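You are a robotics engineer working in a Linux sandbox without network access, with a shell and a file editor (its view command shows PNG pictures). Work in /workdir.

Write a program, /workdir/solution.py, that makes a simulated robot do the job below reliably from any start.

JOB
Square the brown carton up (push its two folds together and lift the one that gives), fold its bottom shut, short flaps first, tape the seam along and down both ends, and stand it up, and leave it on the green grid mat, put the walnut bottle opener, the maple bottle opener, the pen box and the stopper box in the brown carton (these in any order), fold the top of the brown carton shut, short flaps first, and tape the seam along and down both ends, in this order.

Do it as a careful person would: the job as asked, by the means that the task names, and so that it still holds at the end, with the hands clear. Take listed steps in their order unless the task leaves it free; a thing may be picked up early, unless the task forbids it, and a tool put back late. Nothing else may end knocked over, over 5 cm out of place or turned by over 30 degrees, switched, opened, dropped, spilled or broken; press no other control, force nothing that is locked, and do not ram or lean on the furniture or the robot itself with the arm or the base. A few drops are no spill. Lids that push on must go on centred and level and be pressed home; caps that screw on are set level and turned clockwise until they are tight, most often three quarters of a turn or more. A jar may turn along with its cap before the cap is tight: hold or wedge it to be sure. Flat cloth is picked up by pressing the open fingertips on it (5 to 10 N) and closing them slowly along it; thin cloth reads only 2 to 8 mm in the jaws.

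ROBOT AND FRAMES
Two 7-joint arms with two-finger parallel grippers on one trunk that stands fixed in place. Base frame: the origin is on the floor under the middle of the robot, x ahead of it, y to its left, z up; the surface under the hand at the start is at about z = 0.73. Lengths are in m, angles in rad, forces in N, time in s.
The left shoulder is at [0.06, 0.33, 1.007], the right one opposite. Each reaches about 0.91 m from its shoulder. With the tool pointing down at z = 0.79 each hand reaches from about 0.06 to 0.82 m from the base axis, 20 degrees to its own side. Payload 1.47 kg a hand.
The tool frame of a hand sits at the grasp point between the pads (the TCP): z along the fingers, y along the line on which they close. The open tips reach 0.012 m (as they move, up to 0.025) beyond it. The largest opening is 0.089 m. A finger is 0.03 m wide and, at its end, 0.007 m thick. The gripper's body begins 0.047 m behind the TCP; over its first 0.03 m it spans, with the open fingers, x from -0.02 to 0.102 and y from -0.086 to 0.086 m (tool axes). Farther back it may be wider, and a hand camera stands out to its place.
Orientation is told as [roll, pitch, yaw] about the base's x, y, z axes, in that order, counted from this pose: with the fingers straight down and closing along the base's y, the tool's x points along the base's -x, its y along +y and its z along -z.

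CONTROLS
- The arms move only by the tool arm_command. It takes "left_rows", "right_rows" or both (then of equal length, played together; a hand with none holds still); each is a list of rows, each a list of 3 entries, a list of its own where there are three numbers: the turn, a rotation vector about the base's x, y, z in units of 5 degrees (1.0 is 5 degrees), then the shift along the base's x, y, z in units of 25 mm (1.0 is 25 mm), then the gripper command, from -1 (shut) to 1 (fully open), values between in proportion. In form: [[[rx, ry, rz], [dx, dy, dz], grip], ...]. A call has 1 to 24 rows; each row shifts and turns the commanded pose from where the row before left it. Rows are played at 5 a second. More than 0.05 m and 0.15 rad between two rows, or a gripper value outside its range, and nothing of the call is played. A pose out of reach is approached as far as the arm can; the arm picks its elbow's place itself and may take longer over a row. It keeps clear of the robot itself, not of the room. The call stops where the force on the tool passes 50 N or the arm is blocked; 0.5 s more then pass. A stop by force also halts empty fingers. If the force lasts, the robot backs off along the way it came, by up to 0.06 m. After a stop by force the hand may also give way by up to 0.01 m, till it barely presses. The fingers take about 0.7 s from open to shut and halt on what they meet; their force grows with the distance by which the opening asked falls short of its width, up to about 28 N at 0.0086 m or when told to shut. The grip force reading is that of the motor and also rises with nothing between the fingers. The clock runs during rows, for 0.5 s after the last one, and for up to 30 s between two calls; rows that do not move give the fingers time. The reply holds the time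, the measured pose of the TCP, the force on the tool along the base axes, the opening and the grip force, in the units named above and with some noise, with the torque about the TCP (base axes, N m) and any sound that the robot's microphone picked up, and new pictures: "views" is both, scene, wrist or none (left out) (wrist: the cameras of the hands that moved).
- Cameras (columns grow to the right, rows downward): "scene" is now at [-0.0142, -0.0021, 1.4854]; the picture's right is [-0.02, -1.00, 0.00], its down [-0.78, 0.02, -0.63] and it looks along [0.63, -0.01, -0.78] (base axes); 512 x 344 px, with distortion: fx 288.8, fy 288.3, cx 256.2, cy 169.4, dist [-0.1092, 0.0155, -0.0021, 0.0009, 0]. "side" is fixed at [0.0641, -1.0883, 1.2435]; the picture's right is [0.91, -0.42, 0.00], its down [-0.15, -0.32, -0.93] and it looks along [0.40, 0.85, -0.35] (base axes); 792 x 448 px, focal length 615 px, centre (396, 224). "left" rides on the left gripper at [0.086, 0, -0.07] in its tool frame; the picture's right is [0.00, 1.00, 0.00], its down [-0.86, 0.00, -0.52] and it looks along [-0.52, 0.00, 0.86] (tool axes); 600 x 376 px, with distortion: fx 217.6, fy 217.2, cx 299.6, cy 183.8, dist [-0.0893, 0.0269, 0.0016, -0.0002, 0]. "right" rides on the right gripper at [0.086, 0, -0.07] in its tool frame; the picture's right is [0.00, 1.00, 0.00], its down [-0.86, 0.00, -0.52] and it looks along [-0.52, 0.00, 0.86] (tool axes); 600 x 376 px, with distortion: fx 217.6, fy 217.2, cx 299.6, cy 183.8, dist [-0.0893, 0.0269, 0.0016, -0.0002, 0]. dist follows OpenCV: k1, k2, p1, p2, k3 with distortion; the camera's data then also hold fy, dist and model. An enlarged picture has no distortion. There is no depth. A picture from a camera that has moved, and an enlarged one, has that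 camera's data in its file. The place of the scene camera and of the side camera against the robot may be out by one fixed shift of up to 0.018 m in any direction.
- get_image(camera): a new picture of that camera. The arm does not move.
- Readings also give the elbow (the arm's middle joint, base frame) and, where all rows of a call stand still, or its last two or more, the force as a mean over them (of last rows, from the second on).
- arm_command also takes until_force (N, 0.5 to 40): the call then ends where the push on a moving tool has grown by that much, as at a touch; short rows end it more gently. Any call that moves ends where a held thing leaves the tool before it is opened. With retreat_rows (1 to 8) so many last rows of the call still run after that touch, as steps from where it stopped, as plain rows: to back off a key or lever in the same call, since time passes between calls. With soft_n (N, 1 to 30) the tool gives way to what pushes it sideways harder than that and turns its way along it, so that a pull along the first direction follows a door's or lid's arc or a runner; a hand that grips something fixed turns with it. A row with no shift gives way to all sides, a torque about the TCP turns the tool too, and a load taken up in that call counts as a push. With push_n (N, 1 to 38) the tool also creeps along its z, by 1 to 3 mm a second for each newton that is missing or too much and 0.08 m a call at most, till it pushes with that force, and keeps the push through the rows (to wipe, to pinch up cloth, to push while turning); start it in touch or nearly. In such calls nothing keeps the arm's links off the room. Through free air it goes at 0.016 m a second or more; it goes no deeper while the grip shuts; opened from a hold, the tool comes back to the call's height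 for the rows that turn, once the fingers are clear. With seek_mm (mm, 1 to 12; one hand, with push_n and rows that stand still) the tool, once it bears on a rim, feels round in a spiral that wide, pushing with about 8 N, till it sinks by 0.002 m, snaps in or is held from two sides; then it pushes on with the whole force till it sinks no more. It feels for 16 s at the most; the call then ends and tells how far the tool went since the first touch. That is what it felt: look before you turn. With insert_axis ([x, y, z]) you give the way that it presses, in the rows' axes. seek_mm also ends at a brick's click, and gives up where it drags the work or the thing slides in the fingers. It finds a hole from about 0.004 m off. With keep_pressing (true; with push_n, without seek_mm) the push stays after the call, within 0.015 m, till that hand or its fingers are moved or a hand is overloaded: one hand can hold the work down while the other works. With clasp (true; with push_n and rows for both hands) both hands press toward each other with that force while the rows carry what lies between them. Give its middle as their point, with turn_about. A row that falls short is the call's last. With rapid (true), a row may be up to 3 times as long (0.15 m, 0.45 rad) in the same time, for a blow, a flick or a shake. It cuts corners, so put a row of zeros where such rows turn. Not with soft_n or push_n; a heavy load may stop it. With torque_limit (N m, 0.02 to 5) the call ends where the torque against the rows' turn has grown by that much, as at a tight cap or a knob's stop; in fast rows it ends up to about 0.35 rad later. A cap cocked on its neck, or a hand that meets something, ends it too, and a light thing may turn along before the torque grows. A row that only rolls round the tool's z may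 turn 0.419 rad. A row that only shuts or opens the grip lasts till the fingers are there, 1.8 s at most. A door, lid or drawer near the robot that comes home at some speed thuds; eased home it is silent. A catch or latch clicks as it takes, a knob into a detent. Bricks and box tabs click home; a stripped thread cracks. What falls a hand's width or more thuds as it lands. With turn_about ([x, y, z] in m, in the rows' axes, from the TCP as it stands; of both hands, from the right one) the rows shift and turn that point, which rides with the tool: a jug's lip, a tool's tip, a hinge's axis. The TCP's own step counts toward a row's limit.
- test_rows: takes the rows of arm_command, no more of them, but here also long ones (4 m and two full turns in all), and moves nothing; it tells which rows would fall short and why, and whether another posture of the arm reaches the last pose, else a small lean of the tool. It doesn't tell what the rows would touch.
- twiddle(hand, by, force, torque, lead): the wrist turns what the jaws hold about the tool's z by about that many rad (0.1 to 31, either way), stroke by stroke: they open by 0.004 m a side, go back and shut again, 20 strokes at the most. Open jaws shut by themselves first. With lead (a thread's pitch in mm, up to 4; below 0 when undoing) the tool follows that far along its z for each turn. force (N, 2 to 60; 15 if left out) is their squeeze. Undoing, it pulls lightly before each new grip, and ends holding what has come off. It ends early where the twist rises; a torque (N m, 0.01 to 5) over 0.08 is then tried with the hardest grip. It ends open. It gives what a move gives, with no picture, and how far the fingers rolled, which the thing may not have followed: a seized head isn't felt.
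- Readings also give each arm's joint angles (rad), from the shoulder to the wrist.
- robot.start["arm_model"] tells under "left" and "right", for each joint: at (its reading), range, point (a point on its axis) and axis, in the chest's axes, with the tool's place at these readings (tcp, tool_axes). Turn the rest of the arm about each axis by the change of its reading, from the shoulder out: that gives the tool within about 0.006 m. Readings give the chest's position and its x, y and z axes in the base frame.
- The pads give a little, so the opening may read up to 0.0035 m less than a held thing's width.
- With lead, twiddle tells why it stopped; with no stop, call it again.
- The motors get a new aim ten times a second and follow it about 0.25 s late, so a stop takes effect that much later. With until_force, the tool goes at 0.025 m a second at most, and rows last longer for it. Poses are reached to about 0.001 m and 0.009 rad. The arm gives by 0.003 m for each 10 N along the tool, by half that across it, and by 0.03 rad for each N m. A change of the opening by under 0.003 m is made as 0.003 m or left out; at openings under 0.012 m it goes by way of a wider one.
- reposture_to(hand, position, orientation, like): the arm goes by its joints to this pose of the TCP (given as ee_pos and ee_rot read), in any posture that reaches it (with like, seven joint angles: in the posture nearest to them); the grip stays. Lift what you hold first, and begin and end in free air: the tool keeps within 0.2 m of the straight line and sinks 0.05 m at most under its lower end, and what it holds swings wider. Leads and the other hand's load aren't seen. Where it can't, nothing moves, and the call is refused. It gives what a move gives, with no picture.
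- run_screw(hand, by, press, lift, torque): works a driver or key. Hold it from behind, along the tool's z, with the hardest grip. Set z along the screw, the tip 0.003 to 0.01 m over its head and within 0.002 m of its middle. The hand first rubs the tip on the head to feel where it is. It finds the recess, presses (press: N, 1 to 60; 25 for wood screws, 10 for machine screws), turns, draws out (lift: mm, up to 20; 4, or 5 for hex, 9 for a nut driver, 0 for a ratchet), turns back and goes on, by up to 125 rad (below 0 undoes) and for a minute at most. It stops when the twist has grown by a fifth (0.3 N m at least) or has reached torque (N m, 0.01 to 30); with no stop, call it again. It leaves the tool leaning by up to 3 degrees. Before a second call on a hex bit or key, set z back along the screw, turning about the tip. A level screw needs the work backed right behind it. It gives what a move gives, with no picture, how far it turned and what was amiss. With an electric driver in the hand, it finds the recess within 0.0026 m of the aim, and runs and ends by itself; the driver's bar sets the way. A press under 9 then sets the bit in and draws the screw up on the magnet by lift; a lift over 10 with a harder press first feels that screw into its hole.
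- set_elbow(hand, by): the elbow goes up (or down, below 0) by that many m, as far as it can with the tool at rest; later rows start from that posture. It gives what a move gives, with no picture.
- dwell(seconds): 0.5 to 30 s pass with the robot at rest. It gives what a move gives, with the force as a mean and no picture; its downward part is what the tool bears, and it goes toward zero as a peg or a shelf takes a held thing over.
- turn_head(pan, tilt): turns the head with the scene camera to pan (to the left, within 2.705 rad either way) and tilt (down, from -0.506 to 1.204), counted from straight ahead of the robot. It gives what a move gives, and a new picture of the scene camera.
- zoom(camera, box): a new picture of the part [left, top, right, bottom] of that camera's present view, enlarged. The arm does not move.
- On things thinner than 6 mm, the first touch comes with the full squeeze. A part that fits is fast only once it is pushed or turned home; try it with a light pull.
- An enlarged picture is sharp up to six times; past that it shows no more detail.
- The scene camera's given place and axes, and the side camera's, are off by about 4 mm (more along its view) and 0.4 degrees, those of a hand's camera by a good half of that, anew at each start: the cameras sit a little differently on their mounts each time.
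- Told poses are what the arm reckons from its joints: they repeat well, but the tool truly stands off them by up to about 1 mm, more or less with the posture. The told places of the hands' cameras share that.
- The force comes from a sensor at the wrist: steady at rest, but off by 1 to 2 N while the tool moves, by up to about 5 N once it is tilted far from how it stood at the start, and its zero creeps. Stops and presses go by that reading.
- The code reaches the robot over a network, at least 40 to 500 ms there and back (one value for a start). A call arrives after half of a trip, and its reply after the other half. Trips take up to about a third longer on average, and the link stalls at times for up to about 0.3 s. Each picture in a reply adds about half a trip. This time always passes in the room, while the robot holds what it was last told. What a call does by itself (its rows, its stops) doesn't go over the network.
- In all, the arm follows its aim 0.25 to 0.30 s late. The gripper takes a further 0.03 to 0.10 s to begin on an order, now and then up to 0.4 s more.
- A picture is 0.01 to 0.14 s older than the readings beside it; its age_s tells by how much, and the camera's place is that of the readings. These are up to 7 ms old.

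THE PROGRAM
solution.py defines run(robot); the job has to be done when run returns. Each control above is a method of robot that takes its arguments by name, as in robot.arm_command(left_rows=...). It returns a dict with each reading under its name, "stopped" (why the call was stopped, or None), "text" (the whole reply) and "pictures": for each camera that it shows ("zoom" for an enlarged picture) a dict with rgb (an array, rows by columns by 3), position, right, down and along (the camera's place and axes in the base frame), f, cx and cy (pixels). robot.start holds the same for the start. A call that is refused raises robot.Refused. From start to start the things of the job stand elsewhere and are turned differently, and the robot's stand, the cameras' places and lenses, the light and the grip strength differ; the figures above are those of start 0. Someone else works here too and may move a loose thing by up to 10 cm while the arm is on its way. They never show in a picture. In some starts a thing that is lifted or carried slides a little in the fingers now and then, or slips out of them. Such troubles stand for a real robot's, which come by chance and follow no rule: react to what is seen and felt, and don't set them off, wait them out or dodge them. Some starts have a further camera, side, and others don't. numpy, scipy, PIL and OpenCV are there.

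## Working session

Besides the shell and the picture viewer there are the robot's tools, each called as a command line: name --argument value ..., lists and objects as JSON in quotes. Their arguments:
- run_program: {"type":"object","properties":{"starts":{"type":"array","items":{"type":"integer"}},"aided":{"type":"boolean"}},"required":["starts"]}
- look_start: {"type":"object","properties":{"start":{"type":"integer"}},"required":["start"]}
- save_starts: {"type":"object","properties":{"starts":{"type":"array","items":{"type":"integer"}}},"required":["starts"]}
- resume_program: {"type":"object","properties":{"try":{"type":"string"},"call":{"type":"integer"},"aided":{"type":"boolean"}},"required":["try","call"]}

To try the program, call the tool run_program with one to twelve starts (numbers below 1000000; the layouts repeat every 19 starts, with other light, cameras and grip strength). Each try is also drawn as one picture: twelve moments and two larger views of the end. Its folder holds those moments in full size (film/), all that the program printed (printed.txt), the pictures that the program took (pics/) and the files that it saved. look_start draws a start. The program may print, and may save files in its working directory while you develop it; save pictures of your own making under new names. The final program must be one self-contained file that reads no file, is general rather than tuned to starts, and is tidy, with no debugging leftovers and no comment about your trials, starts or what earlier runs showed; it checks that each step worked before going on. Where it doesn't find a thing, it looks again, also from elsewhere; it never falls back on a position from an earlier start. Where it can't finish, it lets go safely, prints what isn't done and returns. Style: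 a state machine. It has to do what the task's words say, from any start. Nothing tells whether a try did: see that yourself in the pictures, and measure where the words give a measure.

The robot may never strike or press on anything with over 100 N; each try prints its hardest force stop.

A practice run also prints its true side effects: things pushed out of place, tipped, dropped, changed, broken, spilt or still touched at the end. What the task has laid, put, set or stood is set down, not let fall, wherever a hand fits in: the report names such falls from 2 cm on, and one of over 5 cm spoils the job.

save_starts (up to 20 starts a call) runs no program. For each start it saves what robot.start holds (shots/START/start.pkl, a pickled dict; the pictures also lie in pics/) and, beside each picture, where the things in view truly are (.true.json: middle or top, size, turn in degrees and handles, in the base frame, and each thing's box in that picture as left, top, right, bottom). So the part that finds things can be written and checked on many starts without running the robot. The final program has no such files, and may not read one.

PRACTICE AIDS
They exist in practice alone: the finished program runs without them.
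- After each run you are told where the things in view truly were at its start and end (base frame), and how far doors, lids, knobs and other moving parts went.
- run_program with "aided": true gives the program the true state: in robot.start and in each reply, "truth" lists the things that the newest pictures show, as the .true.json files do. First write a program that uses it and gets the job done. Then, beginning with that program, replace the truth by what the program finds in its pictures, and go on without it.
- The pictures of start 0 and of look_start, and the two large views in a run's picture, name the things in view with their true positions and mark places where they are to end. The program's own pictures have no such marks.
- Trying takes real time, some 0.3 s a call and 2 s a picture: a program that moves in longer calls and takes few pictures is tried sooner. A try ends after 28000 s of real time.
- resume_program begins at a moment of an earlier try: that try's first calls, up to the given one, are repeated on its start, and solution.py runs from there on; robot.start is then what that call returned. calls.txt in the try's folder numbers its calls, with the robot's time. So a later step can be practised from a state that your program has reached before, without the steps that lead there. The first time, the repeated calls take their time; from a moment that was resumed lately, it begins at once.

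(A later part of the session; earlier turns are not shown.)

```bash
cd /workdir && wc -l src/*.py dev.py && ls runs | tail -20
```

```text
  380 src/a_base.py
  105 src/b_things.py
  294 src/c_eyes.py
  606 src/d_job.py
  129 dev.py
 1514 total
044_start2
044_start7
045_start2
046_start2
047_start26
047_start29
048_start26
048_start29
049_start26
050_start26
051_start29
051_start32
051_start35
052_start25
052_start29
052_start32
052_start33
052_start35
053_start25
053_start32
```

```bash
cd /workdir && cat src/a_base.py
```

```text
"""Squares, tapes, fills and closes a carton with two arms and a tape gun."""
import re
from collections import Counter, namedtuple
from itertools import product

import cv2
import numpy as np
from scipy import ndimage
from scipy.optimize import least_squares
from scipy.spatial.transform import Rotation

DEG = np.pi / 180
EX, EY, EZ = np.eye(3)
HANDS = ('left', 'right')
SIDE = {'left': 1, 'right': -1}
HAND_DOWN = np.diag([-1.0, 1.0, -1.0])
WIDEST = 0.089
FINGER_HALF = 0.015
WRIST, REACH = 0.247, 0.705
TABLE = 0.73

# The carton, between the middles of its boards.
HALF_LONG, HALF_WIDE, HALF_HIGH, FLAP, BOARD = 0.1118, 0.077, 0.048, 0.076, 0.0036
ON_FLAPS = TABLE + FLAP + HALF_HIGH
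WORK_YAW = 15
MAT = (0.3, 0.45)

# The tape gun in its own frame: x from the handle to the nose, z up as it lies.
GUN_HEIGHT = 0.029
GUN_GRASP = np.array([-0.055, -0.017, 0.005])
GUN_ROLLER = np.array([0.141, -0.051, 0.0])
ROLLER_RADIUS = 0.012


class Trouble(Exception):
    """A step did not go as planned."""


class Slipped(Trouble):
    """A hand lost what it carried."""


# ---------------------------------------------------------------- geometry

def vec(*numbers):
    return np.array(numbers, float)


def unit(v):
    return v / (np.linalg.norm(v, axis=-1, keepdims=True) + 1e-12)


def sin(degrees):
    return np.sin(degrees * DEG)


def cos(degrees):
    return np.cos(degrees * DEG)


def turn(axis, degrees):
    return Rotation.from_rotvec(np.asarray(axis, float) * degrees * DEG).as_matrix()


def turn_vector(rotation):
    return Rotation.from_matrix(rotation).as_rotvec()


def tool(along, camera):
    """The hand's axes, with its fingers along one direction and its camera toward another."""
    z = unit(along)
    x = unit(camera - z * (camera @ z))
    return np.column_stack([x, np.cross(z, x), z])


def leaning(camera, toward, degrees):
    """A hand that points down, with its wrist leaning toward a level direction."""
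    return turn(unit(np.cross(EZ, toward)), degrees) @ tool(-EZ, camera)


def tip_reach(width):
    """How far the fingertips stand beyond the TCP at an opening."""
    return np.interp(width, [0, 0.03, 0.05, 0.07, WIDEST], [0.025, 0.025, 0.023, 0.019, 0.012])


class Place:
    """A level frame: where a thing is and how it is turned."""

    def __init__(self, x, y, z, yaw, shear=90.0):
        self.point, self.yaw, self.shear = vec(x, y, z), yaw, shear
        self.axes = turn(EZ, yaw)
        self.ex, self.ey, _ = self.axes.T

    def at(self, x, y, z):
        return self.point + self.axes @ vec(x, y, z)

    def local(self, points):
        return (points - self.point) @ self.axes


# ---------------------------------------------------------------- motion

# Joint angles about which the arms work.
POSTURE = {
    'park': {'left': [-0.3, 0.0, 0.0, 2.1, 0.0, 1.0, -0.6], 'right': [0.3, 0.0, 0.0, 2.1, 0.0, 1.0, 0.6]},
    'lookout': {'left': [0.5, 0.0, -0.2, 1.9, 0.0, 1.2, -2.6], 'right': [-0.3, 0.1, 0.0, 1.8, 0.0, 1.3, 2.7]},
    'fold': {'left': [0.5, 0.6, 0.1, 1.6, 0.0, 0.9, 2.2], 'right': [0.0, 0.5, -0.2, 1.8, 0.1, 1.1, 1.4]},
    'upend': [-0.2, 0.5, 1.2, 2.4, 0.3, -0.8, -1.8],
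    'pinch': {'left': [0.3, 0.6, 0.3, 1.3, 0.0, 0.9, 0.8], 'right': [0.0, 0.4, 0.0, 1.5, 0.0, 1.1, 0.0]},
    'gun': [-0.3, 0.3, 0.0, 1.8, 0.0, 0.9, 2.5],
    'tape': [-0.2, 0.3, -0.2, 2.15, 0.05, -0.7, 0.8],
    'fill': [-0.3, 0.2, 0.0, 1.8, 0.0, 1.1, 0.0],
    'clasp': {'left': [0.6, 0.3, -0.3, 2.3, 1.9, 1.1, -2.5], 'right': [-0.6, 0.9, 0.4, 1.4, 0.6, 1.5, -2.2]},
}
PARK = {'left': vec(0.36, 0.52, 1.12), 'right': vec(0.36, -0.56, 1.12)}
LOOKOUT = {'left': vec(0.45, 0.05, 1.06), 'right': vec(0.48, -0.52, 1.06)}


class Chain:
    """The kinematics of one arm, used to pick postures that keep clear of the joints' limits."""

    def __init__(self, model, chest, chest_axes):
        self.zero = np.array(model['at'])
        self.low, self.high = np.array(model['range']).T
        self.points = chest + np.array(model['point']) @ chest_axes
        self.axes = np.array(model['axis']) @ chest_axes
        self.tcp = chest + np.array(model['tcp']) @ chest_axes
        self.tool = (np.array(model['tool_axes']) @ chest_axes).T

    def forward(self, joints):
        turns = Rotation.from_rotvec(self.axes * (joints - self.zero)[:, None]).as_matrix()
        rotation, shift, points, axes = np.eye(3), np.zeros(3), [], []
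        for point, axis, turned in zip(self.points, self.axes, turns):
            points.append(rotation @ point + shift)
            axes.append(rotation @ axis)
            shift, rotation = shift + rotation @ (point - turned @ point), rotation @ turned
        tcp = rotation @ self.tcp + shift
        jacobian = np.vstack([np.cross(axes, tcp - points).T, 0.3 * np.array(axes).T])
        return tcp, rotation @ self.tool, jacobian, points

    def room(self, joints):
        return np.minimum(joints - self.low, self.high - joints).min()

    def solve(self, point, axes, seed, ease=True):
        """The joint angles near the seed that reach a pose, eased off their limits; None if there are none."""
        joints = np.clip(seed, self.low, self.high)
        for count in range(0 if ease else 15, 60):
            tcp, rotation, jacobian, _ = self.forward(joints)
            error = np.r_[point - tcp, 0.3 * turn_vector(axes @ rotation.T)]
            if count >= 15 and np.linalg.norm(error) < 3e-4:
                return joints
            away = 2 * (np.clip(joints, self.low + 0.2, self.high - 0.2) - joints) * (count < 15)
            if ease and count >= 15:
                jacobian = jacobian * (np.abs(joints - np.clip(joints, self.low + 0.03, self.high - 0.03)) == 0)
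            inverse = jacobian.T @ np.linalg.inv(jacobian @ jacobian.T + 1e-4 * np.eye(6))
            step = inverse @ (error - jacobian @ away) + away
            joints = np.clip(joints + step * min(1, 0.3 / (np.abs(step).max() + 1e-9)), self.low, self.high)
        return None


class Aim:
    """A waypoint of a hand; what is left out stays as it is."""

    def __init__(self, point=None, axes=None, width=None, rows=1):
        self.point, self.axes, self.width, self.rows = point, axes, width, rows


class Arms:
    """Keeps the commanded poses of the hands and turns waypoints into rows."""

    def __init__(self, robot):
        self.robot = robot
        self.reading = robot.start
        chest = np.array(robot.start['chest position']), np.array(robot.start['chest axes'])
        self.chain = {hand: Chain(robot.start['arm_model'][hand], *chest) for hand in HANDS}
        self.point, self.axes, self.loads = {}, {}, {}
        self.opening = {hand: self.width(hand) for hand in HANDS}
        for hand in HANDS:
            self.sync(hand)

    def pose(self, hand):
        turned = Rotation.from_euler('xyz', self.reading[hand + '_ee_rot']).as_matrix()
        return np.array(self.reading[hand + '_ee_pos']), turned @ HAND_DOWN

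    def force(self, hand):
        return np.array(self.reading[hand + '_ft_force'])

    def width(self, hand):
        return self.reading[hand + '_gripper_width']

    def joints(self, hand):
        return np.array(self.reading[hand + '_joint angles'])

    def spare_reach(self, hand, aim):
        """How much farther from the shoulder the wrist could be in a pose."""
        return REACH - np.linalg.norm(aim.point - WRIST * aim.axes[:, 2] - self.chain[hand].points[1])

    def balls(self, camera):
        """Balls (x, y, z, radius) that cover those parts of the arms that a camera may see."""
        balls = []
        for hand in HANDS:
            point, axes = self.pose(hand)
            half, tip = self.width(hand) / 2, tip_reach(self.width(hand))
            parts = [(x, side * (half + y), z, radius) for side in (1, -1) for x in (-0.009, 0.009) for y, z, radius in
                     ((0.003, tip - 0.005, 0.01), (0.004, tip - 0.017, 0.011), (0.008, tip - 0.032, 0.015),
                      (0.018, -0.035, 0.02), (0.02, -0.055, 0.025))]
            if camera != hand:
                parts += [(0, 0, z, 0.06) for z in (-0.095, -0.13, -0.17, -0.21)] + [(0.085, 0, -0.09, 0.04)]
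                joints = self.chain[hand].forward(self.joints(hand))[3]
                balls += [(*centre, 0.075) for first, last in zip(joints, joints[1:]) for centre in np.linspace(first, last, 7)]
            balls += [(*(point + axes @ part[:3]), part[3]) for part in parts]
        return np.array(balls)

    def heard(self, sound):
        return any(line.startswith('heard') and sound in line for line in self.reading['text'].splitlines())

    def sync(self, hand):
        self.point[hand], self.axes[hand] = self.pose(hand)

    def _rows(self, paths, step, swing):
        """Cuts the paths into rows; each row comes with the state that it ends in."""
        state = {hand: (self.point[hand], self.axes[hand], self.opening[hand]) for hand in paths}
        rows = {hand: [] for hand in paths}
        for index in range(max(map(len, paths.values()))):
            legs, count = {}, 1
            for hand, path in paths.items():
                aim = path[index] if index < len(path) else Aim()
                point, axes, width = state[hand]
                shift = np.zeros(3) if aim.point is None else aim.point - point
                twist = np.zeros(3) if aim.axes is None else turn_vector(aim.axes @ axes.T)
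                legs[hand] = shift, twist, width if aim.width is None else aim.width
                length = max(np.linalg.norm(shift) / step, np.linalg.norm(twist) / swing)
                count = max(count, aim.rows, int(np.ceil(length - 1e-6)))
            for hand, (shift, twist, width) in legs.items():
                grip = float(np.clip(2 * width / WIDEST - 1, -1, 1))
                row = [(twist / count / (5 * DEG)).tolist(), (shift / count / 0.025).tolist(), grip]
                for _ in range(count):
                    point, axes, _ = state[hand]
                    state[hand] = point + shift / count, turn(twist, 1 / count / DEG) @ axes, width
                    rows[hand].append((row, state[hand]))
        return rows

    def move(self, step=0.04, swing=0.12, rest=0, touch=None, **paths):
        """Runs each named hand through its waypoints. Tells whether a touch ended the move."""
        paths = {hand: list(path) for hand, path in paths.items()}
        if rest:
            longest = max(map(len, paths.values()))
            for path in paths.values():
                path += [Aim()] * (longest - len(path)) + [Aim(rows=rest)]
        rows = self._rows(paths, step, swing)
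        options = {} if touch is None else {'until_force': touch}
        for first in range(0, max(map(len, rows.values())), 24):
            part = {hand: rows[hand][first:first + 24] for hand in rows}
            try:
                self.reading = self.robot.arm_command(
                    **{hand + '_rows': [row for row, _ in part[hand]] for hand in part}, **options)
            except self.robot.Refused as refusal:
                raise Trouble(f'a move was refused: {refusal}')
            for hand in part:
                self.point[hand], self.axes[hand], self.opening[hand] = part[hand][-1][1]
            why = self.reading['stopped']
            if why:
                for hand in HANDS:
                    self.sync(hand)
            self.check_loads()
            if why:
                if 'left the tool' in why:
                    reached = first + int(re.search(r'\d+', why).group()) - 1
                    return self.move(step, swing, 0, touch,
                                     **{hand: [Aim(*state) for _, state in rows[hand][reached:]] for hand in rows})
                if touch is None:
                    raise Trouble(why)
                return True
            for hand in part:
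                self._check_arrival(hand)
        return False

    def check_loads(self):
        for hand, (name, width) in list(self.loads.items()):
            if self.width(hand) < width / 2:
                del self.loads[hand]
                raise Slipped(f'the {name} slipped out of the {hand} hand')

    def _check_arrival(self, hand):
        slack = 0.005 + 0.0008 * np.linalg.norm(self.force(hand))
        miss = np.linalg.norm(self.pose(hand)[0] - self.point[hand])
        if miss > slack:
            self.sync(hand)
            if miss > 0.03:
                raise Trouble(f'the {hand} hand fell short by {miss:.3f} m')

    def go(self, hand, *path, **options):
        return self.move(**{hand: path}, **options)

    def shift(self, hand, by, **options):
        return self.go(hand, Aim(self.point[hand] + by), **options)

    def grasp(self, hand, name, least, most):
        """Shuts the fingers on a thing of a known width, which from then on is watched for slipping out."""
        self.go(hand, Aim(width=0, rows=5))
        if not least < self.width(hand) < most:
            raise Trouble(f'the {hand} hand did not get hold of the {name}')
        self.loads[hand] = name, self.width(hand)

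    def release(self, hand, width):
        self.loads.pop(hand, None)
        self.go(hand, Aim(width=width, rows=4))

    def approach(self, newtons=6, **paths):
        """A slow move on which nothing ought to be met."""
        if self.move(step=0.005, swing=0.05, touch=newtons, **paths):
            raise Trouble('a hand met something on its way')

    def wind(self, hand, aim, **options):
        """Goes straight to a pose in free air, rolling the wrist the way round that keeps it off its limit."""
        point, axes, chain = self.point[hand], self.axes[hand], self.chain[hand]
        normal = np.cross(axes[:, 2], aim.axes[:, 2])
        tilt = np.arctan2(np.linalg.norm(normal), axes[:, 2] @ aim.axes[:, 2]) / DEG
        normal = unit(normal)
        roll = turn_vector((turn(normal, tilt) @ axes).T @ aim.axes)[2] / DEG

        def path(degrees):
            return [Aim(point + (aim.point - point) * k, turn(normal, tilt * k) @ axes @ turn(EZ, degrees * k), aim.width)
                    for k in np.linspace(0, 1, int(abs(degrees) / 25) + 2)[1:]]

        def room(waypoints):
            joints = self.joints(hand)
            for waypoint in waypoints:
                joints = chain.solve(waypoint.point, waypoint.axes, joints, ease=False)
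                if joints is None:
                    return -1.0
            return chain.high[6] - abs(joints[6])

        short, long = path(roll), path(roll - np.copysign(360, roll))
        self.go(hand, *(short if room(short) >= min(0.3, room(long)) else long), **options)

    def swing_to(self, hand, point, axes, like, splits=3):
        """Goes by the joints to a pose in free air, in a posture like the given one; in parts, if it would swing wide."""
        chain, start = self.chain[hand], self.joints(hand)
        solved = chain.solve(point, axes, np.array(like))
        goal = np.array(like) if solved is None else solved
        way = np.array([chain.forward(joints)[0] for joints in np.linspace(start, goal, 9)])
        sag = way[[0, -1], 2].min() - way[:, 2].min()
        bow = np.linalg.norm(way - np.linspace(way[0], way[-1], 9), axis=1).max()
        if not splits or solved is None or (sag < 0.025 and bow < 0.2):
            angles = Rotation.from_matrix(axes @ HAND_DOWN).as_euler('xyz')
            try:
                self.reading = self.robot.reposture_to(
                    hand=hand, position=point.tolist(), orientation=angles.tolist(), like=goal.tolist())
            except self.robot.Refused as refusal:
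                if not splits:
                    raise Trouble(f'a change of posture was refused: {refusal}')
            else:
                self.sync(hand)
                self.check_loads()
                if self.reading['stopped']:
                    raise Trouble(f"a change of posture was stopped: {self.reading['stopped']}")
                return
        between = (start + goal) / 2
        between += np.linalg.pinv(chain.forward(between)[2][:3]) @ ((sag + 0.03) * EZ)
        self.swing_to(hand, *chain.forward(between)[:2], between, splits - 1)
        self.swing_to(hand, point, axes, goal, splits - 1)

    def park(self, *hands):
        for hand in hands:
            self.swing_to(hand, PARK[hand], tool(-EZ, EX), POSTURE['park'][hand])

    def press(self, hand, way, newtons, free, stiffness, most):
        """Creeps along a direction till the push over the free reading is as asked. Returns the way gone."""
        gone = 0.0
        for _ in range(14):
            lack = newtons + (self.force(hand) - free) @ way
            if -0.4 * newtons < lack < 0.2 * newtons:
                return gone
            step = np.clip(lack / stiffness, -0.004, 0.004)
            gone += step
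            if gone > most:
                break
            self.shift(hand, step * way, rest=2)
        raise Trouble(f'the {hand} hand found nothing to press on')
```

```bash
cd /workdir && cat src/b_things.py
```

```text
# ---------------------------------------------------------------- the things

FLAT, FOLD = (0.246, 0.372), {'left': 0.11, 'right': -0.26}
OPEN, HALF_SHUT, SHUT = (0, 0, 0, 0), (35, 52, 35, 52), (90, 90, 90, 90)
GUN = 'tape gun'
GUN_HOLD = tool(-EZ, -EX)

# A good's size; its berth in the carton; where along it and at what pitch it is held; the hand's roll in the berth.
Good = namedtuple('Good', 'size berth offset pitch roll')
GOODS = {
    'maple bottle opener': Good((0.128, 0.048, 0.022), (-0.016, -0.039), -0.011, 25, 10),
    'stopper box': Good((0.095, 0.044, 0.038), (0.034, 0.052), 0.014, 0, -18),
    'walnut bottle opener': Good((0.128, 0.048, 0.022), (-0.016, -0.039), -0.011, 25, 10),
    'pen box': Good((0.15, 0.04, 0.026), (-0.016, -0.028), 0.0, 25, 10),
}
OPENER_SIDE = [(-0.064, 0.009), (-0.055, 0.0165), (0.025, 0.024), (0.048, 0.024), (0.059, 0.019), (0.064, 0.01)]

# A colour is a stroke of some radius in the plane of log(red / green) and log(green / blue); the table is at zero.
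COLOURS = {
    'table': ((0.0, 0.0), (0.0, 0.0), 0.17),
    'mat': ((-0.42, 0.14), (-0.8, 0.2), 0.25),
    'carton': ((0.19, 0.29), (0.45, 0.9), 0.18),
    'tape': ((0.4, 0.8), (0.55, 1.3), 0.25),
    GUN: ((0.42, 0.85), (1.0, 0.14), 0.42),
    'maple bottle opener': ((0.03, 0.2), (0.1, 0.26), 0.11),
    'walnut bottle opener': ((0.2, 0.11), (0.3, 0.18), 0.12),
    'pen box': ((-0.28, -0.42), (-0.55, -0.65), 0.27),
    'stopper box': ((0.62, 0.08), (0.9, 0.1), 0.3),
}


# A shape is a list of convex bodies, each given by its corners.

def rectangle(long, wide, x=0.0, y=0.0):
    return [(x + i * long / 2, y + j * wide / 2) for i, j in ((1, 1), (-1, 1), (-1, -1), (1, -1))]


def prism(place, outline, low, high):
    flat = np.array(outline) @ place.axes.T[:2] + place.point * (1, 1, 0)
    return np.vstack([flat + low * EZ, flat + high * EZ])


def mat_shape(place):
    return [prism(place, rectangle(*MAT), TABLE, TABLE + 0.0005)]


def good_shape(name, place):
    long, wide, high = GOODS[name].size
    outline = [(x, side * y) for x, y in OPENER_SIDE for side in (1, -1)] if 'opener' in name else rectangle(long, wide)
    return [prism(place, outline, TABLE, TABLE + high)]


def gun_shape(place):
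    roll = [(0.036 + 0.054 * cos(angle), 0.009 + 0.054 * sin(angle)) for angle in range(0, 360, 15)]
    middle = TABLE + GUN_HEIGHT
    return [prism(place, roll, middle - 0.024, middle + 0.024),
            prism(place, rectangle(0.131, 0.021, -0.0875, -0.017), middle - 0.013, middle + 0.013)]


def carton_shape(middle, axes, shear, flaps):
    """The carton's walls and its eight flaps. The near, left, far and right upper ones are folded in by some angles."""
    inner = np.array(rectangle(-0.15, -0.22))[[0, 3, 2, 1]] @ [[sin(shear), -cos(shear), 0], EY]
    walls, bodies = [], []
    for first, last, high, angle in zip(inner, np.roll(inner, -1, axis=0), (0.048, 0.044) * 2, flaps):
        along = unit(last - first)
        inward = vec(along[1], -along[0], 0)
        board = np.array([first, last, last - BOARD * inward, first - BOARD * inward])
        walls += [board + high * EZ, board - high * EZ]
        board = board + 0.003 * np.outer([1, -1, -1, 1], along)
        for hinge, way in ((high, cos(angle) * EZ + sin(angle) * inward), (-high, -EZ)):
            bodies.append(np.vstack([board, board + FLAP * way]) + hinge * EZ)
    return [middle + body @ axes.T for body in (np.vstack(walls), *bodies)]


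def lying_shape(place):
    """The carton on one of its long walls; its place is under the middle of that wall."""
    middle = place.at(0, -0.075 * cos(place.shear), BOARD + 0.075 * sin(place.shear))
    return carton_shape(middle, np.column_stack([EZ, place.ey, -place.ex]), place.shear, OPEN)


def standing_shape(place, flaps):
    """The carton on its lower flaps, or on its bottom if it stands too low for that."""
    shape = carton_shape(place.point, place.axes, place.shear, flaps)
    return shape if place.point[2] > TABLE + 2 * HALF_HIGH else shape[:1] + shape[1::2]


def clearance(place, size, points):
    """The least level distance of some points from a rectangle."""
    over = np.abs(place.local(points)[:, :2]) - np.array(size) / 2
    return (np.linalg.norm(np.maximum(over, 0), axis=1) + np.minimum(over.max(axis=1), 0)).min()


def apart(first, second):
    """How far two places of a thing are apart, a turn counted by the way that its ends go; the ends are alike."""
    return np.linalg.norm((first.point - second.point)[:2]) + 0.08 * abs(sin(first.yaw - second.yaw))


def footprint(shape):
    """Points close together all round the foot of a shape."""
    feet = [np.float32(body[:, :2]) for body in shape]
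    hulls = [np.pad(cv2.convexHull(foot)[:, 0], ((0, 0), (0, 1))) for foot in feet]
    return np.vstack([np.linspace(first, last, 2 + int(np.linalg.norm(last - first) / 0.01))
                      for hull in hulls for first, last in zip(hull, np.roll(hull, 1, axis=0))])
```

```bash
cd /workdir && cat src/c_eyes.py
```

```text
# ---------------------------------------------------------------- seeing

Sighting = namedtuple('Sighting', 'place form score')


class View:
    """A picture with its camera. A fault is the camera's shift and turn off its told pose, in its own axes."""

    def __init__(self, camera, picture, balls, white=None):
        self.camera, self.picture = camera, picture
        self.told = np.array(picture['position']), np.array([picture[key] for key in ('right', 'down', 'along')]).T
        self.lens = np.array([[picture['f'], 0, picture['cx']], [0, picture.get('fy', picture['f']), picture['cy']], [0, 0, 1]])
        self.dist = np.zeros(5) if picture.get('dist') is None else np.array(picture['dist'], float)
        self.correct(np.zeros(6))
        light = np.log(cv2.GaussianBlur(picture['rgb'].astype(np.float32), (0, 0), 0.7) + 6)
        self.tint = light[..., :2] - light[..., 1:]
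        self.free = self._free_of(balls)
        self.white = self._table_tint(light[..., 1]) if white is None else white
        self.maps = {}

    def correct(self, fault):
        eye, axes = self.told
        self.eye, self.axes = eye + axes @ fault[:3], axes @ Rotation.from_rotvec(fault[3:]).as_matrix()

    def _free_of(self, balls):
        """One where no part of the arms is in the picture."""
        height, width = self.tint.shape[:2]
        grid = np.stack(np.meshgrid(np.arange(2.0, width, 4), np.arange(2.0, height, 4)), -1)
        flat = cv2.undistortPoints(grid.reshape(-1, 1, 2), self.lens, self.dist).reshape(grid.shape)
        rays = unit(np.dstack([flat, np.ones(grid.shape[:2])])) @ self.axes.T
        centres = balls[:, :3] - self.eye
        near = np.sqrt(np.maximum((centres ** 2).sum(1) - balls[:, 3] ** 2, 0))
        free = ~((rays @ centres.T > near) & (near > 0)).any(axis=2)
        return cv2.resize(free.astype(np.float32), (width, height), interpolation=cv2.INTER_NEAREST)

    def _table_tint(self, light):
        points = vec(*product(np.arange(0.4, 0.75, 0.008), np.arange(-0.6, 0.35, 0.008), [TABLE]))
        red, blue, light, free = (self.read(image, points) for image in (*cv2.split(self.tint), light, self.free))
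        plain = (free > 0.99) & (np.abs(red) < 0.17) & (np.abs(blue) < 0.22)
        if plain.sum() < 50:
            raise Trouble('the table is not in sight')
        plain &= light >= np.percentile(light[plain], 30)
        return vec(np.median(red[plain]), np.median(blue[plain]))

    def pixels(self, points):
        x, y, z = np.moveaxis((points - self.eye) @ self.axes, -1, 0)
        x, y = np.clip([x, y] / np.maximum(z, 1e-3), -3, 3)
        k1, k2, p1, p2, k3 = self.dist
        r2 = x * x + y * y
        gain = 1 + r2 * (k1 + r2 * (k2 + r2 * k3))
        bent = [x * gain + 2 * p1 * x * y + p2 * (r2 + 2 * x * x), y * gain + p1 * (r2 + 2 * y * y) + 2 * p2 * x * y]
        return np.stack(bent, -1) * self.lens.diagonal()[:2] + self.lens[:2, 2]

    def read(self, image, points):
        columns, rows = np.moveaxis(self.pixels(points) - 0.5, -1, 0)
        return ndimage.map_coordinates(image, [rows, columns], order=1)

    def likeness(self, colour):
        """A map that is 1 where the picture has the colour, -1 where it has not, and 0 where it does not tell."""
        if colour not in self.maps:
            first, last, radius = map(np.array, COLOURS[colour])
            stroke, off = last - first, self.tint - self.white - first
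            off = off - np.clip(off @ stroke / (stroke @ stroke + 1e-9), 0, 1)[..., None] * stroke
            like = np.clip(2.5 * (1 - np.linalg.norm(off, axis=2) / radius), -1, 1) * self.free
            self.maps[colour] = (like - self.likeness('table')) / 2 if colour == 'mat' else like
        return self.maps[colour]

    def rim(self, shape, spacing):
        """Points of a shape's outline as seen from here, as weights of its corners, with their outward normals."""
        corners = np.vstack(shape)
        pick, rays = np.eye(len(corners)), corners - self.eye
        weights, normals, cones = [], [], []
        for body in np.split(np.arange(len(corners)), np.cumsum([len(body) for body in shape])[:-1]):
            flat = rays[body] @ tool(rays[body].mean(0), vec(0.6, 0.8, 0))
            hull = body[cv2.convexHull(np.float32(flat[:, :2] / flat[:, 2:]), returnPoints=False).ravel()]
            cones.append(unit(np.cross(rays[np.roll(hull, -1)], rays[hull])))
            for first, last, normal in zip(hull, np.roll(hull, -1), cones[-1]):
                count = int(np.linalg.norm(corners[last] - corners[first]) / spacing + 0.7)
                for share in (np.arange(count) + 0.5) / max(count, 1):
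                    weights.append((1 - share) * pick[first] + share * pick[last])
                    normals.append(normal)
        weights, normals = np.array(weights), np.array(normals)
        beyond = weights @ rays + 0.0007 * normals
        bare = np.all([(beyond @ cone.T).max(axis=1) > 0 for cone in cones], axis=0)
        return weights[bare], normals[bare]

    def edges(self, shape, colour, reach):
        """The planes through the camera in which a colour ends near a shape's outline, and how many were looked for."""
        weights, normals = self.rim(shape, 0.005)
        points = weights @ np.vstack(shape)
        offsets = np.arange(-reach - 0.003, reach + 0.00301, 0.0005)
        across = points[:, None] + offsets[:, None] * normals[:, None]
        sums = np.cumsum(self.read(self.likeness(colour), across), axis=1)
        steps = (2 * sums[:, 6:-6] - sums[:, :-12] - sums[:, 12:]) / 6
        offsets = offsets[6:-6] + 0.00025
        best = np.argmax(steps - 0.3 * np.abs(offsets) / reach, axis=1)
        in_sight = self.read(self.free, across).min(axis=1) > 0.5
        found = in_sight & (steps[np.arange(len(best)), best] > (1.25 if colour == 'mat' else 0.9))
        rays = unit(self._halfway(points + offsets[best, None] * normals, normals) - self.eye)
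        planes = unit(normals - rays * (normals * rays).sum(1, keepdims=True)) @ self.axes
        return weights[found], planes[found], in_sight.sum()

    def _halfway(self, points, normals):
        """Moves points that are near an edge to where the colours of its two sides are mixed evenly."""
        half = 3 * np.linalg.norm(points - self.eye, axis=1, keepdims=True) / self.lens[0, 0] * normals
        across = points[:, None] + np.linspace(-1, 1, 13)[:, None] * half[:, None]
        rgb = np.dstack([self.read(plane, across) for plane in cv2.split(self.picture['rgb'].astype(np.float32))])
        rgb -= rgb[:, -2:].mean(1, keepdims=True)
        inner = rgb[:, :2].mean(1, keepdims=True)
        share = np.clip((rgb * inner).sum(2) / ((inner ** 2).sum(2) + 1), 0, 1).mean(1, keepdims=True)
        return points + (2 * share - 1) * 13 / 12 * half

    def misses(self, shape, edges):
        weights, planes, _ = edges
        return ((weights @ np.vstack(shape) - self.eye) @ self.axes * planes).sum(1)

    def search(self, model, colour, guesses, span):
        """The best of some guesses at a model's numbers, each tried all over a span of x and y, the first two."""
        like, best = self.likeness(colour), (-np.inf, None)
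        shifts = vec(*product(np.arange(-span[0], span[0], 0.005), np.arange(-span[1], span[1], 0.005), [0]))
        if len(guesses) > 1:
            shifts = shifts[self.read(like, model(guesses[0])[0].mean(0) + shifts) > -0.5]
        for guess in guesses if len(shifts) else ():
            shape = model(guess)
            weights, normals = self.rim(shape, np.ptp(np.vstack(shape), axis=0).max() / 12)
            points = weights @ np.vstack(shape) + shifts[:, None]
            scores = (self.read(like, points - 0.005 * normals) - self.read(like, points + 0.006 * normals)).mean(1)
            if scores.max() > best[0]:
                best = scores.max(), guess + np.pad(shifts[scores.argmax(), :2], (0, len(guess) - 2))
        return best[1]

    def fit(self, model, colour, start, spread):
        """Refines a model's numbers. Also tells what share of its outline in sight agrees, and what share is in sight."""
        numbers = start
        for reach in (0.012, 0.008, 0.004):
            edges = self.edges(model(numbers), colour, reach)
            numbers = settle(lambda trial: self.misses(model(trial), edges) / (reach / 4), numbers, start, spread)
        agreed = (np.abs(self.misses(model(numbers), edges)) < 0.002).sum()
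        return numbers, agreed / max(edges[2], 1), edges[2] / len(self.rim(model(numbers), 0.005)[0])


def settle(misses, numbers, start, spread):
    """The numbers that make the misses least, outliers aside, and stay within about a spread of the start."""
    def terms(scaled):
        miss = misses(start + scaled * spread)
        return np.r_[np.sign(miss) * np.sqrt(np.log1p(miss ** 2)), scaled]

    return start + least_squares(terms, (numbers - start) / spread, method='lm', max_nfev=30 * len(start)).x * spread


class Eyes:
    """Finds the things by laying their shapes over the pictures."""

    def __init__(self, robot, arms):
        self.robot, self.arms = robot, arms
        self.faults = {camera: np.zeros(6) for camera in ('scene', *HANDS)}
        self.white = {}
        self.scene = None

    def view(self, camera, picture):
        view = View(camera, picture, self.arms.balls(camera), self.white.get(camera))
        self.white[camera] = view.white
        view.correct(self.faults[camera])
        return view

    def glance(self, hand):
        return self.view(hand, self.robot.get_image(camera=hand)['pictures'][hand])

    def face_table(self):
        self.scene = self.view('scene', self.robot.turn_head(pan=-0.12, tilt=0.88)['pictures']['scene'])

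    def zoom(self, corners, margin):
        """An enlarged picture of the scene round some corners."""
        around = np.vstack([corners + vec(x, y, 0) for x, y in rectangle(2 * margin, 2 * margin)])
        pixels = np.clip(self.scene.pixels(around), 0, self.scene.free.shape[::-1])
        box = [*np.floor(pixels.min(0)), *np.ceil(pixels.max(0))]
        return self.view('scene', self.robot.zoom(camera='scene', box=[int(side) for side in box])['pictures']['zoom'])

    def calibrate(self, views):
        """Finds the mat, and the faults of the cameras with which all views agree on its outline."""
        def model(numbers):
            return mat_shape(Place(*numbers[:2], TABLE, numbers[2]))

        def posed(numbers):
            self.faults = dict(zip(self.faults, numbers[3:].reshape(3, 6)))
            for view in views:
                view.correct(self.faults[view.camera])
            return model(numbers)

        def misses(numbers):
            shape = posed(numbers)
            return np.concatenate([view.misses(shape, marks) for view, marks in zip(views, edges)])

        def guess(view, near, span):
            return view.search(model, 'mat', [near], (span, span))

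        rough = guess(self.scene, vec(0.56, -0.16, 0), 0.2)
        views = views + [self.zoom(model(rough)[0], 0.03)]
        own = [view.fit(model, 'mat', guess(view, rough, 0.04), vec(0.01, 0.01, 1))[0] for view in views]
        edges = [view.edges(model(numbers), 'mat', 0.006) for view, numbers in zip(views, own)]
        numbers = start = np.r_[np.median(own[:-1], axis=0), np.zeros(18)]
        spread = np.r_[0.02, 0.02, 2, [0.012] * 3, [0.004] * 3, ([0.002] * 3 + [0.003] * 3) * 2]
        for scale in (0.01, 0.002, 0.001):
            numbers = settle(lambda trial: misses(trial) / scale, numbers, start, spread)
            edges = [view.edges(posed(numbers), 'mat', 0.004) for view in views]
        if (np.abs(misses(numbers)) < 0.002).sum() < 150:
            raise Trouble('the mat was not found')
        self.scene.correct(self.faults['scene'])
        return Place(*numbers[:2], TABLE, numbers[2])

    def locate(self, view, shape_at, colour, guesses, span, spread):
        """The place of a shape in a view, or None. Its numbers are x, y, yaw and whatever else the shape takes."""
        def model(numbers):
            return shape_at(Place(numbers[0], numbers[1], TABLE, numbers[2]), *numbers[3:])

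        numbers = view.search(model, colour, guesses, span)
        if numbers is None:
            return None
        numbers, agreed, in_sight = view.fit(model, colour, numbers, vec(0.02, 0.02, *spread))
        return Sighting(Place(*numbers[:2], TABLE, numbers[2]), numbers[3:], agreed * min(1, in_sight / 0.5))

    def views(self, shape, margin, camera):
        """Views of a shape, one after the other: from one camera, or from 'any' when the hands are free."""
        if camera in HANDS:
            yield from (self.glance(camera) for _ in range(2))
            return
        corners = np.vstack(shape)
        yield from (self.zoom(corners, wider) for wider in (margin, margin + 0.1))
        if camera == 'any':
            hand = 'left' if corners[:, 1].mean() > -0.3 else 'right'
            self.arms.swing_to(hand, LOOKOUT[hand], HAND_DOWN, POSTURE['lookout'][hand])
            view = self.glance(hand)
            self.arms.park(hand)
            yield view

    def seek(self, name, views, guess, span, turns, shape_at, colour, forms=((),), spread=()):
        """Looks in one view after the other till a thing is found, in the one of its forms that fits best."""
        for view in views:
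            sightings = [self.locate(view, shape_at, colour, [vec(*guess.point[:2], guess.yaw + by, *form) for by in turns],
                                     span, (8, *spread)) for form in forms]
            best = max(filter(None, sightings), key=lambda sighting: sighting.score, default=None)
            if best and best.score > 0.55:
                return best
        raise Trouble(f'the {name} was not found')

    def good(self, name, guess, span=(0.12, 0.12), camera='scene'):
        turns = range(0, 360, 9) if 'opener' in name else range(-90, 90, 6)
        views = self.views(good_shape(name, guess), max(span) - 0.03, camera)
        return self.seek(name, views, guess, span, turns, lambda place: good_shape(name, place), name).place

    def gun(self, guess, span=(0.12, 0.12), camera='scene'):
        views = self.views(gun_shape(guess), max(span) - 0.06, camera)
        place = self.seek(GUN, views, guess, span, range(-60, 61, 5), gun_shape, GUN).place
        return Place(*place.point[:2], TABLE + GUN_HEIGHT, place.yaw)

    def flat_carton(self, guess, camera='scene'):
        def shape_at(place):
            return lying_shape(Place(*place.point, place.yaw, 2))

        views = self.views(shape_at(guess), 0.08, camera)
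        return self.seek('flat carton', views, guess, (0.16, 0.16), range(-45, 46, 3), shape_at, 'carton').place

    def lying_carton(self, guess):
        def shape_at(place, shear):
            return lying_shape(Place(*place.point, place.yaw, shear))

        views = self.views(lying_shape(guess), 0.04, 'scene')
        place, form, _ = self.seek('opened carton', views, guess, (0.12, 0.12), range(-24, 25, 4), shape_at, 'carton',
                                   [[guess.shear]], [15])
        return Place(*place.point, place.yaw, form[0])

    def any_carton(self, guess):
        """The unfolded carton, whether it lies or stands on its flaps."""
        def shape_at(place, shear, stands):
            if stands > 0.5:
                return standing_shape(Place(*place.point[:2], ON_FLAPS, place.yaw, shear), OPEN)
            return lying_shape(Place(*place.point, place.yaw, max(shear, 1)))

        forms = [(2, 0), (30, 0), (60, 0), (90, 0), (60, 1), (90, 1)]
        place, (shear, stands), _ = self.seek('carton', self.views(mat_shape(guess), 0.08, 'any'), guess, (0.2, 0.25),
                                              range(-48, 49, 6), shape_at, 'carton', forms, [15, 0.001])
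        return Place(*place.point[:2], ON_FLAPS if stands > 0.5 else TABLE, place.yaw, shear)

    def standing_carton(self, guess, *flaps, camera='scene'):
        """The standing carton, and the angles of its upper flaps, which are about like one of the given sets."""
        def shape_at(place, shear, *angles):
            return standing_shape(Place(*place.point[:2], guess.point[2], place.yaw, shear), angles)

        views = self.views(standing_shape(guess, flaps[0]), 0.03, camera)
        place, form, _ = self.seek('standing carton', views, guess, (0.12, 0.12), range(-24, 25, 4), shape_at, 'carton',
                                   [(guess.shear, *angles) for angles in flaps], [3 + abs(90 - guess.shear) / 3, 8, 8, 8, 8])
        return Place(*place.point[:2], guess.point[2], place.yaw, form[0]), form[1:]
```

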